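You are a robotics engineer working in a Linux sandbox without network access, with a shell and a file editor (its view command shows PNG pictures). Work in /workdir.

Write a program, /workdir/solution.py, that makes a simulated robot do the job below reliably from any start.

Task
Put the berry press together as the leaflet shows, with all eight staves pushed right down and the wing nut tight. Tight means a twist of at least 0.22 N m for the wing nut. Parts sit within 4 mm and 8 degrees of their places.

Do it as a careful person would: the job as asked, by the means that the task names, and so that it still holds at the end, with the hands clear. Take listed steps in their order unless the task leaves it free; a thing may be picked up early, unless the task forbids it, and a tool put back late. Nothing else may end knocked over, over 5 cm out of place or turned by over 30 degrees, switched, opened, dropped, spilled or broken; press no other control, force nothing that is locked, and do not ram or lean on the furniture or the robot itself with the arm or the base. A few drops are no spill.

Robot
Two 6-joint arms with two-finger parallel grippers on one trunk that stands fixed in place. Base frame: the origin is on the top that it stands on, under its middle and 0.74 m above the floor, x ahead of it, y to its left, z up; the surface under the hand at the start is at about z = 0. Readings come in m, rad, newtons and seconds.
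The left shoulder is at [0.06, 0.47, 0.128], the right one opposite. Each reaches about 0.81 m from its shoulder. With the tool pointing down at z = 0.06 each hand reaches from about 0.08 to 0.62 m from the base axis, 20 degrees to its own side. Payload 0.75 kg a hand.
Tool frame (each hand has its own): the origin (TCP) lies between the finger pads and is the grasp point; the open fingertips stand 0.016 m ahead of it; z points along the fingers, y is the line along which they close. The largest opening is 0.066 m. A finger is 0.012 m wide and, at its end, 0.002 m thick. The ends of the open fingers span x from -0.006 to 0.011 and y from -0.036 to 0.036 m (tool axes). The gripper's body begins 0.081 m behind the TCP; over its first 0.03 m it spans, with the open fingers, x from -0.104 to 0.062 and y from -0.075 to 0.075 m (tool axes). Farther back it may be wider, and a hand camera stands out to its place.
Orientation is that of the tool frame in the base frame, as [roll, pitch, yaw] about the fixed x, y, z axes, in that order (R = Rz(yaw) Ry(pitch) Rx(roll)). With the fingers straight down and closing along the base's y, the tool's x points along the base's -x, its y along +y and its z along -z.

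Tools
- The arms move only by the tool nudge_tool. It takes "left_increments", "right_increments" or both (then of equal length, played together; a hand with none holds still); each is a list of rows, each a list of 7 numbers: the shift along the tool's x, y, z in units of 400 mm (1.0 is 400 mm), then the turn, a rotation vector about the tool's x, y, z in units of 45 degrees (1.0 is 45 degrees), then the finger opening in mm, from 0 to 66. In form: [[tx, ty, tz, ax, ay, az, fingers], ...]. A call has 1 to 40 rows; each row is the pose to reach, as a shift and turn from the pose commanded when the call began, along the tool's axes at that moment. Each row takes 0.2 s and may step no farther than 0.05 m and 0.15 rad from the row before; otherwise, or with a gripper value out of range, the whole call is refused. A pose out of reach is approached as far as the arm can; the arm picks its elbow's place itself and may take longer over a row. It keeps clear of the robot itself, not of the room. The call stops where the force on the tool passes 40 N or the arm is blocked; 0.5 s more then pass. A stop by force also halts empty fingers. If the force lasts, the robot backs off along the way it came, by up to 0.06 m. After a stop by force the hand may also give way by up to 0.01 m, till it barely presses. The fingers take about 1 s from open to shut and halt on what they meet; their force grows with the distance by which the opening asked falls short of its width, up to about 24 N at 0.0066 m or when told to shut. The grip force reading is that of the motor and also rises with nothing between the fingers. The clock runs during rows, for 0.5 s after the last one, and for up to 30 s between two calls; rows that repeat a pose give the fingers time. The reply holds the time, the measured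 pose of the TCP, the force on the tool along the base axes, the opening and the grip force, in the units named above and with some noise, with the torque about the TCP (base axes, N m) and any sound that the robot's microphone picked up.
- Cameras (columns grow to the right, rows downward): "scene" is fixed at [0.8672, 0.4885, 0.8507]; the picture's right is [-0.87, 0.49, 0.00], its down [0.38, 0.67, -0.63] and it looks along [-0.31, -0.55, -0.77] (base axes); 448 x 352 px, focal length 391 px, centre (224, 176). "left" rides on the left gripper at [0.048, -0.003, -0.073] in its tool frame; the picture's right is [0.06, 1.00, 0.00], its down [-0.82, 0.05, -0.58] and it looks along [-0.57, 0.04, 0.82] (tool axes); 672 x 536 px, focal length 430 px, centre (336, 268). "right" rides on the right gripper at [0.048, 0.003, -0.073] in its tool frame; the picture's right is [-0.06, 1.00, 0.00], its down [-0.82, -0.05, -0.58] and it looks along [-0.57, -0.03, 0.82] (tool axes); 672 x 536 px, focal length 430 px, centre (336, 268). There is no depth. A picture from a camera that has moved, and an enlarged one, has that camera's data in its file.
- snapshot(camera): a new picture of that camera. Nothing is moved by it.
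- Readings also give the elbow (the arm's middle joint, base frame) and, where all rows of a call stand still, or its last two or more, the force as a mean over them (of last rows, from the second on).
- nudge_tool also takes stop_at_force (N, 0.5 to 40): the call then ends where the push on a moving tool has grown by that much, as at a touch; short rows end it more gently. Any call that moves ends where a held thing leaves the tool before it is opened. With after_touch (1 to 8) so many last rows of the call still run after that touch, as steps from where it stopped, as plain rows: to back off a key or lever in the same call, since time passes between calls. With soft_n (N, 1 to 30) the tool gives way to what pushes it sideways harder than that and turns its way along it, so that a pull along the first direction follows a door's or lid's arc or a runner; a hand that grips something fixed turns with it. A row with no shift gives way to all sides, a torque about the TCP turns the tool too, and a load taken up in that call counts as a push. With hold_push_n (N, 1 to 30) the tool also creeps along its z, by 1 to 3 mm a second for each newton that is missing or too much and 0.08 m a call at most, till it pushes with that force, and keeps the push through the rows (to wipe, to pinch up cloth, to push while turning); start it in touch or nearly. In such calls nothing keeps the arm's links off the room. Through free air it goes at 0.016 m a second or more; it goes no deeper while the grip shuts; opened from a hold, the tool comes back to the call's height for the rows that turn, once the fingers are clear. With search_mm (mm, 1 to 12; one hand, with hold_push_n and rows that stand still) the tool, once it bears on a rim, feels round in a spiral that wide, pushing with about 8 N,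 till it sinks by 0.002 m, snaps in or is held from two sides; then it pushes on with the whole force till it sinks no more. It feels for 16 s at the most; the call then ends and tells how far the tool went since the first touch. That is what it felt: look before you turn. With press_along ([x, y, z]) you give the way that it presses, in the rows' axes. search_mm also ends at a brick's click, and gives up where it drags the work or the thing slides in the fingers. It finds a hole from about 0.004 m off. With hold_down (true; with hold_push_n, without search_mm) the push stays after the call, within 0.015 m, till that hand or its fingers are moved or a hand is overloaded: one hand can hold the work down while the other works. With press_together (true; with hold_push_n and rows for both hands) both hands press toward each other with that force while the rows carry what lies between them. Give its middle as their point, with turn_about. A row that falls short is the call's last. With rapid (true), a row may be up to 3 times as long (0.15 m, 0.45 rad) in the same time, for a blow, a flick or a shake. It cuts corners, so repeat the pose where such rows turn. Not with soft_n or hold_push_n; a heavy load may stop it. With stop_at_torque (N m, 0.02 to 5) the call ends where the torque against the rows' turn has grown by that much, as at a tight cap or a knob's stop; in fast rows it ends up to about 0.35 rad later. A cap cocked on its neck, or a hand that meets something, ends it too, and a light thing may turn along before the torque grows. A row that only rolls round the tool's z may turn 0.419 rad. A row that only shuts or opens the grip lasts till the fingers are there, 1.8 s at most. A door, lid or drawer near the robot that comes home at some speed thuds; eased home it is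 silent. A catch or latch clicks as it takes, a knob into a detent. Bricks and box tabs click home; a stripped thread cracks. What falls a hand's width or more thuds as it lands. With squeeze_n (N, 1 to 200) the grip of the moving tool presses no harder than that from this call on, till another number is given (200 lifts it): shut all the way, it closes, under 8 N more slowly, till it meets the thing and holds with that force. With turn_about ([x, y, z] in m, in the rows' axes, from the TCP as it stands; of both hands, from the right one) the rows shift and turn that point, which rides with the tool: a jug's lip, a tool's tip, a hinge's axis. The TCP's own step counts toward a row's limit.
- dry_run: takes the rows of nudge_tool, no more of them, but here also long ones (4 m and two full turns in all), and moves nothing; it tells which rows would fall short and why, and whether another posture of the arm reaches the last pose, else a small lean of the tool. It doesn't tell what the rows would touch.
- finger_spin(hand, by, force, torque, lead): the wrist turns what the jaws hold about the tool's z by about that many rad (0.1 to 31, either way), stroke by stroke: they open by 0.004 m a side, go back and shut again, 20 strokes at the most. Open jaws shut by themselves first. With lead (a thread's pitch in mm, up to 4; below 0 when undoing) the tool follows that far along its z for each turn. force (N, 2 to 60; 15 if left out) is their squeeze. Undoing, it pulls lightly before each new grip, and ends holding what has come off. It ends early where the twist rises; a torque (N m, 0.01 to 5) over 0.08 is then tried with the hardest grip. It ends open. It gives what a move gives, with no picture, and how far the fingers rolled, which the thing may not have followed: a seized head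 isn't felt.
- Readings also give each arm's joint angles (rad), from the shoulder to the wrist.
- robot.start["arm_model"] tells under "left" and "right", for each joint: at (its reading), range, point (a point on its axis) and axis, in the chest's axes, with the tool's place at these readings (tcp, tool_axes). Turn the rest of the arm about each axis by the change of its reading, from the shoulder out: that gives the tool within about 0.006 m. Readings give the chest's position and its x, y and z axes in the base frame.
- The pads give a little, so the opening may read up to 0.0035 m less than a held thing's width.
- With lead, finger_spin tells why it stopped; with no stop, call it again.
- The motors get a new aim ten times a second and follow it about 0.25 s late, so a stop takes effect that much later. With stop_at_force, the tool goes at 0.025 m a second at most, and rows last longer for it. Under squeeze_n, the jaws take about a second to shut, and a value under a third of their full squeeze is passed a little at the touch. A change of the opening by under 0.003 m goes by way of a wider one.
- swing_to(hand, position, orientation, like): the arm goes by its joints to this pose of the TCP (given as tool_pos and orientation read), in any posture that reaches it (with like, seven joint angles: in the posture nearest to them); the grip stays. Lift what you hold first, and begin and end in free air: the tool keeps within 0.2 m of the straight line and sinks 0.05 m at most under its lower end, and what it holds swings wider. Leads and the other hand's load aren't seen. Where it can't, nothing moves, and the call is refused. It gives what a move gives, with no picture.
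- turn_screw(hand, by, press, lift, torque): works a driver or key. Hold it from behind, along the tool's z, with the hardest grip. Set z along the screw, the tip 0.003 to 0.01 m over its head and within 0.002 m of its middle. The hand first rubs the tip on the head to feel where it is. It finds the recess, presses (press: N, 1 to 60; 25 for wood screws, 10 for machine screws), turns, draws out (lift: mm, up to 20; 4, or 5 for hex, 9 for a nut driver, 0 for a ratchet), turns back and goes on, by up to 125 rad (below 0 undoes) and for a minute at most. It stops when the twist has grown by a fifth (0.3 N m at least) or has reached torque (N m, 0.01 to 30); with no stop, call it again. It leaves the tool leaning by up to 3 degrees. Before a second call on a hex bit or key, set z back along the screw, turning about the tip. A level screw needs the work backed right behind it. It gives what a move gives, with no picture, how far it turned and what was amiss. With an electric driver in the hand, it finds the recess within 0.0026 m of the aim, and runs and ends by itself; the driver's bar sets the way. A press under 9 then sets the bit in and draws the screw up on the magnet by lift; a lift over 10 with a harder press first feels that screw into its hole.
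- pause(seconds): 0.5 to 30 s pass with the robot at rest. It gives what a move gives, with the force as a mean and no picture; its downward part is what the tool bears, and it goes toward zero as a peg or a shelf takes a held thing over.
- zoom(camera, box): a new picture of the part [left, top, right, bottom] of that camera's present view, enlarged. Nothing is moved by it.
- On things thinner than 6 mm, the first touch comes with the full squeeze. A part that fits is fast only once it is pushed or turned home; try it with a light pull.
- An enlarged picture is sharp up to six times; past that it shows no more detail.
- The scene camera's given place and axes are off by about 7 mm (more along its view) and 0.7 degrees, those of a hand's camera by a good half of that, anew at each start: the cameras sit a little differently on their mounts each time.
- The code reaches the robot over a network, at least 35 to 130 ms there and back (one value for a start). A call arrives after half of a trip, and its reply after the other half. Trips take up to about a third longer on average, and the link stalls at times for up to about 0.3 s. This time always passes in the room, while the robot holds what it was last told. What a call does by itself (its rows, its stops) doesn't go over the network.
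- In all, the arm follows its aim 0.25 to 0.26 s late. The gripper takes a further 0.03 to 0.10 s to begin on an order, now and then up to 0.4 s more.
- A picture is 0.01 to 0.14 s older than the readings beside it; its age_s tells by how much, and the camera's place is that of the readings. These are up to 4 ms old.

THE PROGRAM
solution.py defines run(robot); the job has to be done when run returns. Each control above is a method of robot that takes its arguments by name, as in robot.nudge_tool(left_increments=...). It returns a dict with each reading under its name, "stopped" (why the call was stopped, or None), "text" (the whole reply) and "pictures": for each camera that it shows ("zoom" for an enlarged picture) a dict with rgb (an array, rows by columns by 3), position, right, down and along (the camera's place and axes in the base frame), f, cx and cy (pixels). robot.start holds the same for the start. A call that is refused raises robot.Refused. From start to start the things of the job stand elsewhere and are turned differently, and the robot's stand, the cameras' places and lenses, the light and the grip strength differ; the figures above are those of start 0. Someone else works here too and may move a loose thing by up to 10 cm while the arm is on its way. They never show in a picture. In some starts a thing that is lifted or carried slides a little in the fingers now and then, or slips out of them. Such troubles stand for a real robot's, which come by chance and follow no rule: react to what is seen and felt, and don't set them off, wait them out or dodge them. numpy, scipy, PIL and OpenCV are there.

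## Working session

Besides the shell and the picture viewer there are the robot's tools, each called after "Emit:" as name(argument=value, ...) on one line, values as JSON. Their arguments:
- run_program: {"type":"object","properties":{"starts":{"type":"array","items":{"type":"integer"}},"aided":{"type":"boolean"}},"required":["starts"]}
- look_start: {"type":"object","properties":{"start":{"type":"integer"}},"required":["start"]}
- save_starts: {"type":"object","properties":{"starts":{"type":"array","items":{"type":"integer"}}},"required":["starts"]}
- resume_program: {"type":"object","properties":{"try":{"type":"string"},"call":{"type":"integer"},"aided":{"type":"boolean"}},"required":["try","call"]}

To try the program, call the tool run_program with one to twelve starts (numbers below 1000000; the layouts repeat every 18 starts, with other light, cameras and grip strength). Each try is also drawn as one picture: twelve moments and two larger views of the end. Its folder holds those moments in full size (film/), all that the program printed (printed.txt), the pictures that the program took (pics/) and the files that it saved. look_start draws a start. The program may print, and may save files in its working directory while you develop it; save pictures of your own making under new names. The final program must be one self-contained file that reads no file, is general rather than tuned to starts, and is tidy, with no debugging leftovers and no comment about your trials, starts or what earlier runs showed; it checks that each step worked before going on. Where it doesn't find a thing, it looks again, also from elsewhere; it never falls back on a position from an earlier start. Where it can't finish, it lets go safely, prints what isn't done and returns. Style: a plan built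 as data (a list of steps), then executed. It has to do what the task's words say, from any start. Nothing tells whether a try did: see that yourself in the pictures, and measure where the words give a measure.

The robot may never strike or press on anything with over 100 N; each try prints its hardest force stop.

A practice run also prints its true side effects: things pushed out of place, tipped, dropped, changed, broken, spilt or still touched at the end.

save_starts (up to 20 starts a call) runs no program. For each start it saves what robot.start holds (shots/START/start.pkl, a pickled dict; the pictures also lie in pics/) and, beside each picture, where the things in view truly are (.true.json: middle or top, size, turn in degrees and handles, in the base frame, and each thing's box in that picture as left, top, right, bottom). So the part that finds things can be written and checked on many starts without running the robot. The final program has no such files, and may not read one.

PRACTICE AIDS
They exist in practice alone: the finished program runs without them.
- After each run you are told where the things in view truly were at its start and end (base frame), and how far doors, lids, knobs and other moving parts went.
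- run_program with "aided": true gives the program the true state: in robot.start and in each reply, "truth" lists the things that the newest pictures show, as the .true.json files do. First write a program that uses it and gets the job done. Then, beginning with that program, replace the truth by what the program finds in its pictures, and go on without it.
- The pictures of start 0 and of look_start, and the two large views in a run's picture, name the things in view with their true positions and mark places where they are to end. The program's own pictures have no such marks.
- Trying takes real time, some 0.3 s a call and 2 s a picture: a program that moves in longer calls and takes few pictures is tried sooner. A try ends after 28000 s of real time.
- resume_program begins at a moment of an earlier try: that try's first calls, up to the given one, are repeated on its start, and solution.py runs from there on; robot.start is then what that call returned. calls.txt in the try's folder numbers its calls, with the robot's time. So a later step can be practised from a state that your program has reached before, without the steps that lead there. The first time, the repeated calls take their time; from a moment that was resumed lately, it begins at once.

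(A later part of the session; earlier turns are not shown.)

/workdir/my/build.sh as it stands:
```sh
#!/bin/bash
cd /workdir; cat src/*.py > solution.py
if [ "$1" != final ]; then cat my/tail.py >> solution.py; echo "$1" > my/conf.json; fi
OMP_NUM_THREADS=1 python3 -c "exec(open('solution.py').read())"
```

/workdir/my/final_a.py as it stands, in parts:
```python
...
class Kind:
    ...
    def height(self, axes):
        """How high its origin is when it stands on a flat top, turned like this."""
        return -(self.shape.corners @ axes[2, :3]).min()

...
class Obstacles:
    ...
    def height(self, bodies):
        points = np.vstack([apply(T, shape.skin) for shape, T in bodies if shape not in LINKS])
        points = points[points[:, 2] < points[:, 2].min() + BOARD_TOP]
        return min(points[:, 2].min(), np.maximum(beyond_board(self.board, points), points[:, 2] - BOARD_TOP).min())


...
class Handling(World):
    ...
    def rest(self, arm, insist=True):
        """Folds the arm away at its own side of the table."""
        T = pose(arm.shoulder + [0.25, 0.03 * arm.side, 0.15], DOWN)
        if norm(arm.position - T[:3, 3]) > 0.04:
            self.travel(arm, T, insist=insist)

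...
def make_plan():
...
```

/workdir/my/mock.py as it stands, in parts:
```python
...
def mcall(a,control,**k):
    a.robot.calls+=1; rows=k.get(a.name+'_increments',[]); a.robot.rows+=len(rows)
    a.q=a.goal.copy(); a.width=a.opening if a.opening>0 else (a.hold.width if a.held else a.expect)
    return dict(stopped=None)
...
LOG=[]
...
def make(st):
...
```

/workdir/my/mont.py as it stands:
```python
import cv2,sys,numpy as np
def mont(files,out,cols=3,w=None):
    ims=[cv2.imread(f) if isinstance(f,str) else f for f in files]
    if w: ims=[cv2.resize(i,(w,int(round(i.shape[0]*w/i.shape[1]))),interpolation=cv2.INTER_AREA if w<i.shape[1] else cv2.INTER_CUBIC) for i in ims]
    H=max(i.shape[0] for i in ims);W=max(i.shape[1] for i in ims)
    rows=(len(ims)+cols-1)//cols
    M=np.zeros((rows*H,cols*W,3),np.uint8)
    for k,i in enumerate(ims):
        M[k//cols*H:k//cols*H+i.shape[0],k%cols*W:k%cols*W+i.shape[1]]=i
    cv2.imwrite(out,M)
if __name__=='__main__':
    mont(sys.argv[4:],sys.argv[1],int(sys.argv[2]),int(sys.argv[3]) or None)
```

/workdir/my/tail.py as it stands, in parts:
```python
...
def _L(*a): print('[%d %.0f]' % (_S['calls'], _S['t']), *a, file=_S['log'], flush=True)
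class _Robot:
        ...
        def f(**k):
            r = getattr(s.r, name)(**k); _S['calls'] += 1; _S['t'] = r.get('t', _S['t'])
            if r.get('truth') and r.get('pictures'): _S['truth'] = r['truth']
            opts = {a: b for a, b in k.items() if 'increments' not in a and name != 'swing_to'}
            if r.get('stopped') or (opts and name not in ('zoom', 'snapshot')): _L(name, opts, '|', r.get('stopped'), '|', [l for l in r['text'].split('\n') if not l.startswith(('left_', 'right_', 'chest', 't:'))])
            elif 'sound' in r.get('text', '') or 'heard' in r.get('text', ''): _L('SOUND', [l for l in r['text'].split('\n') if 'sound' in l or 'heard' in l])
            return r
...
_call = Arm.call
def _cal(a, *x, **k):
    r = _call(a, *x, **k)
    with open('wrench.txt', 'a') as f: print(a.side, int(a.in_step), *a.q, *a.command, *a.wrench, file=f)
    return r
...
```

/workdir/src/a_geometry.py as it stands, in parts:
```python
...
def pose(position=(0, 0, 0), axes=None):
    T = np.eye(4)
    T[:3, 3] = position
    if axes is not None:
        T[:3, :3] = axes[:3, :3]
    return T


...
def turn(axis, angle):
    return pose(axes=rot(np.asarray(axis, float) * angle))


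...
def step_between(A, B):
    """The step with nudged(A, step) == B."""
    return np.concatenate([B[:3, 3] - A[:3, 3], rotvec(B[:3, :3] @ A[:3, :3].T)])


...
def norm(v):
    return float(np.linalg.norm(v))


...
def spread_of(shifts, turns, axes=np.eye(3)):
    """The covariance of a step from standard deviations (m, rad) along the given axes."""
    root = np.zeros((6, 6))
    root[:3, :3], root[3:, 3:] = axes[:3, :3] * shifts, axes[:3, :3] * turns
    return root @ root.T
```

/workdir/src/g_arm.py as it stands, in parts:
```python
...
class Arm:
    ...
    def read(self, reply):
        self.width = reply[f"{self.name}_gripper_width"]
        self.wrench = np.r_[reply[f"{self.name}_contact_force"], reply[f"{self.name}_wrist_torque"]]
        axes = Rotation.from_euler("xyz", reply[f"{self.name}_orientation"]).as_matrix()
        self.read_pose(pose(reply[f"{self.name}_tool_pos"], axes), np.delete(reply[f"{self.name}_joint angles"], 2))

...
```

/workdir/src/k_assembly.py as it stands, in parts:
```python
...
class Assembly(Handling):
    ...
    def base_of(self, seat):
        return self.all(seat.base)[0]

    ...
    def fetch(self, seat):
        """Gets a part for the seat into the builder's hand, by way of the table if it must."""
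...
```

Emit:
resume_program(try="028_start75", call=426)

```text
start 75: the program ran to its end; ended at 1059 s after 0 calls; force stops 0; side effects: none; picture: runs/029_start75/film.png
truly, at the start (base frame, m): press pan middle [0.489, -0.051, 0.1], turned 92.0 degrees; stave cage middle [0.479, -0.31, 0.044], turned 92.0 degrees; oak stave middle [0.513, 0.104, 0.02], turned 6.0 degrees; oak stave middle [0.512, 0.166, 0.02], turned 6.0 degrees; oak stave middle [0.51, 0.228, 0.02], turned 6.0 degrees; oak stave middle [0.508, 0.29, 0.02], turned 6.0 degrees; oak stave middle [0.393, 0.101, 0.02], turned 6.0 degrees; oak stave middle [0.392, 0.163, 0.02], turned 6.0 degrees; oak stave middle [0.39, 0.225, 0.02], turned 6.0 degrees; oak stave middle [0.389, 0.287, 0.02], turned 6.0 degrees; drain tube middle [0.605, -0.436, 0.039], turned -178.0 degrees; pressing plate middle [0.413, -0.491, 0.025], turned -35.0 degrees; pressing block middle [0.609, -0.277, 0.022], turned 8.0 degrees; pressing block middle [0.534, -0.48, 0.015], turned 4.0 degrees; thrust collar middle [0.631, 0.274, 0.019], turned -23.0 degrees; wing nut middle [0.606, 0.197, 0.028], turned 92.0 degrees
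truly, at the end (base frame, m): press pan middle [0.45, -0.201, 0.1], turned 98.0 degrees; stave cage middle [0.439, -0.202, 0.074], turned 95.0 degrees; oak stave middle [0.4, -0.17, 0.084], turned 140.0 degrees; oak stave middle [0.407, -0.241, 0.084], turned -130.0 degrees; oak stave middle [0.478, -0.234, 0.084], turned 140.0 degrees; oak stave middle [0.471, -0.163, 0.084], turned -129.0 degrees; oak stave middle [0.434, -0.152, 0.084], turned -85.0 degrees; oak stave middle [0.388, -0.206, 0.084], turned -174.0 degrees; oak stave middle [0.443, -0.252, 0.084], turned 95.0 degrees; oak stave middle [0.489, -0.197, 0.084], turned -175.0 degrees; pressing plate middle [0.439, -0.201, 0.111], turned 54.0 degrees; pressing block middle [0.44, -0.201, 0.152], turned 6.0 degrees; pressing block middle [0.44, -0.201, 0.136], turned -84.0 degrees; thrust collar middle [0.439, -0.203, 0.165], turned -80.0 degrees; wing nut middle [0.379, -0.026, 0.028], turned 125.0 degrees
stopped None
text t: 1058.9
left_tool_pos: [0.3123, 0.493, 0.2727]
left_orientation: [-3.122, 0.025, -3.112]
left_contact_force: [-3.5, -0.1, -2.8]
left_wrist_torque: [-0.02, -0.15, 0.0]
left_gripper_width: 0.0404
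left_finger_force: 0.1
left_joint angles: [-0.108, -0.354, 0.0, 1.784, 0.021, 1.691, -0.075]
left_elbow: [0.0132, 0.4663, 0.4294]
right_tool_pos: [0.2366, -0.4566, 0.3819]
right_orientation: [-3.009, -0.008, 2.703]
right_contact_force: [0.9, 1.3, -4.8]
right_wrist_torque: [0.12, -0.07, 0.11]
right_gripper_width: 0.0441
right_finger_force: 0.1
right_joint angles: [0.19, -0.41, 0.0, 1.447, -0.124, 2.189, 0.56]
right_elbow: [-0.004, -0.482, 0.4249]
right hand out of reach, approached as far as the arm can: row 3 (row 3: joint 5 at its end (1 is at the shoulder); short by 0.004 m and 0.017 rad)
right joints allow a turn about the tool's z of: [2.443, -3.491]
chest position: [-0.0001, 0.0001, 0.128]
chest axes: [[1.0, 0.0, 0.0], [0.0, 1.0, 0.0], [0.0, 0.0, 1.0]]
t 1058.9
left_tool_pos [0.3123, 0.493, 0.2727]
left_orientation [-3.122, 0.025, -3.112]
left_contact_force [-3.5, -0.1, -2.8]
left_wrist_torque [-0.02, -0.15, 0.0]
left_gripper_width 0.0404
left_finger_force 0.1
left_joint angles [-0.108, -0.354, 0.0, 1.784, 0.021, 1.691, -0.075]
left_elbow [0.0132, 0.4663, 0.4294]
right_tool_pos [0.2366, -0.4566, 0.3819]
right_orientation [-3.009, -0.008, 2.703]
right_contact_force [0.9, 1.3, -4.8]
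right_wrist_torque [0.12, -0.07, 0.11]
right_gripper_width 0.0441
right_finger_force 0.1
right_joint angles [0.19, -0.41, 0.0, 1.447, -0.124, 2.189, 0.56]
right_elbow [-0.004, -0.482, 0.4249]
right hand out of reach, approached as far as the arm can row 3 (row 3: joint 5 at its end (1 is at the shoulder); short by 0.004 m and 0.017 rad)
right joints allow a turn about the tool's z of [2.443, -3.491]
chest position [-0.0001, 0.0001, 0.128]
chest axes [[1.0, 0.0, 0.0], [0.0, 1.0, 0.0], [0.0, 0.0, 1.0]]
```

```bash
cd /workdir; cat > solution.py <<'E'
def run(robot):
    print(robot.start["stopped"])
    print("\n".join(l for l in robot.start["text"].split("\n") if not l.startswith(("left_", "chest"))))
E
```

```text
(no output)
```

Emit:
resume_program(try="028_start75", call=420)

```text
start 75: the program ran to its end; ended at 1054 s after 0 calls; force stops 0; side effects: none; picture: runs/030_start75/film.png
truly, at the start (base frame, m): press pan middle [0.489, -0.051, 0.1], turned 92.0 degrees; stave cage middle [0.479, -0.31, 0.044], turned 92.0 degrees; oak stave middle [0.513, 0.104, 0.02], turned 6.0 degrees; oak stave middle [0.512, 0.166, 0.02], turned 6.0 degrees; oak stave middle [0.51, 0.228, 0.02], turned 6.0 degrees; oak stave middle [0.508, 0.29, 0.02], turned 6.0 degrees; oak stave middle [0.393, 0.101, 0.02], turned 6.0 degrees; oak stave middle [0.392, 0.163, 0.02], turned 6.0 degrees; oak stave middle [0.39, 0.225, 0.02], turned 6.0 degrees; oak stave middle [0.389, 0.287, 0.02], turned 6.0 degrees; drain tube middle [0.605, -0.436, 0.039], turned -178.0 degrees; pressing plate middle [0.413, -0.491, 0.025], turned -35.0 degrees; pressing block middle [0.609, -0.277, 0.022], turned 8.0 degrees; pressing block middle [0.534, -0.48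, 0.015], turned 4.0 degrees; thrust collar middle [0.631, 0.274, 0.019], turned -23.0 degrees; wing nut middle [0.606, 0.197, 0.028], turned 92.0 degrees
truly, at the end (base frame, m): press pan middle [0.45, -0.201, 0.1], turned 98.0 degrees; stave cage middle [0.439, -0.202, 0.074], turned 95.0 degrees; oak stave middle [0.4, -0.17, 0.084], turned 140.0 degrees; oak stave middle [0.407, -0.241, 0.084], turned -130.0 degrees; oak stave middle [0.478, -0.234, 0.084], turned 140.0 degrees; oak stave middle [0.471, -0.163, 0.084], turned -129.0 degrees; oak stave middle [0.434, -0.152, 0.084], turned -85.0 degrees; oak stave middle [0.388, -0.206, 0.084], turned -174.0 degrees; oak stave middle [0.443, -0.252, 0.084], turned 95.0 degrees; oak stave middle [0.489, -0.197, 0.084], turned -175.0 degrees; pressing plate middle [0.439, -0.201, 0.111], turned 54.0 degrees; pressing block middle [0.44, -0.201, 0.152], turned 6.0 degrees; pressing block middle [0.44, -0.201, 0.136], turned -84.0 degrees; thrust collar middle [0.439, -0.203, 0.165], turned -80.0 degrees; wing nut middle [0.379, -0.026, 0.028], turned 125.0 degrees
None
t: 1053.8
right_tool_pos: [0.3112, -0.5058, 0.2785]
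right_orientation: [-3.053, -0.029, 3.086]
right_contact_force: [7.4, 0.9, 4.3]
right_wrist_torque: [-0.08, 0.3, 0.01]
right_gripper_width: 0.0121
right_finger_force: 0.1
right_joint angles: [-0.072, -0.319, 0.0, 1.737, -0.091, 1.754, -0.033]
right_elbow: [0.023, -0.467, 0.4299]
right joints allow a turn about the tool's z of: [2.967, -2.967]
```

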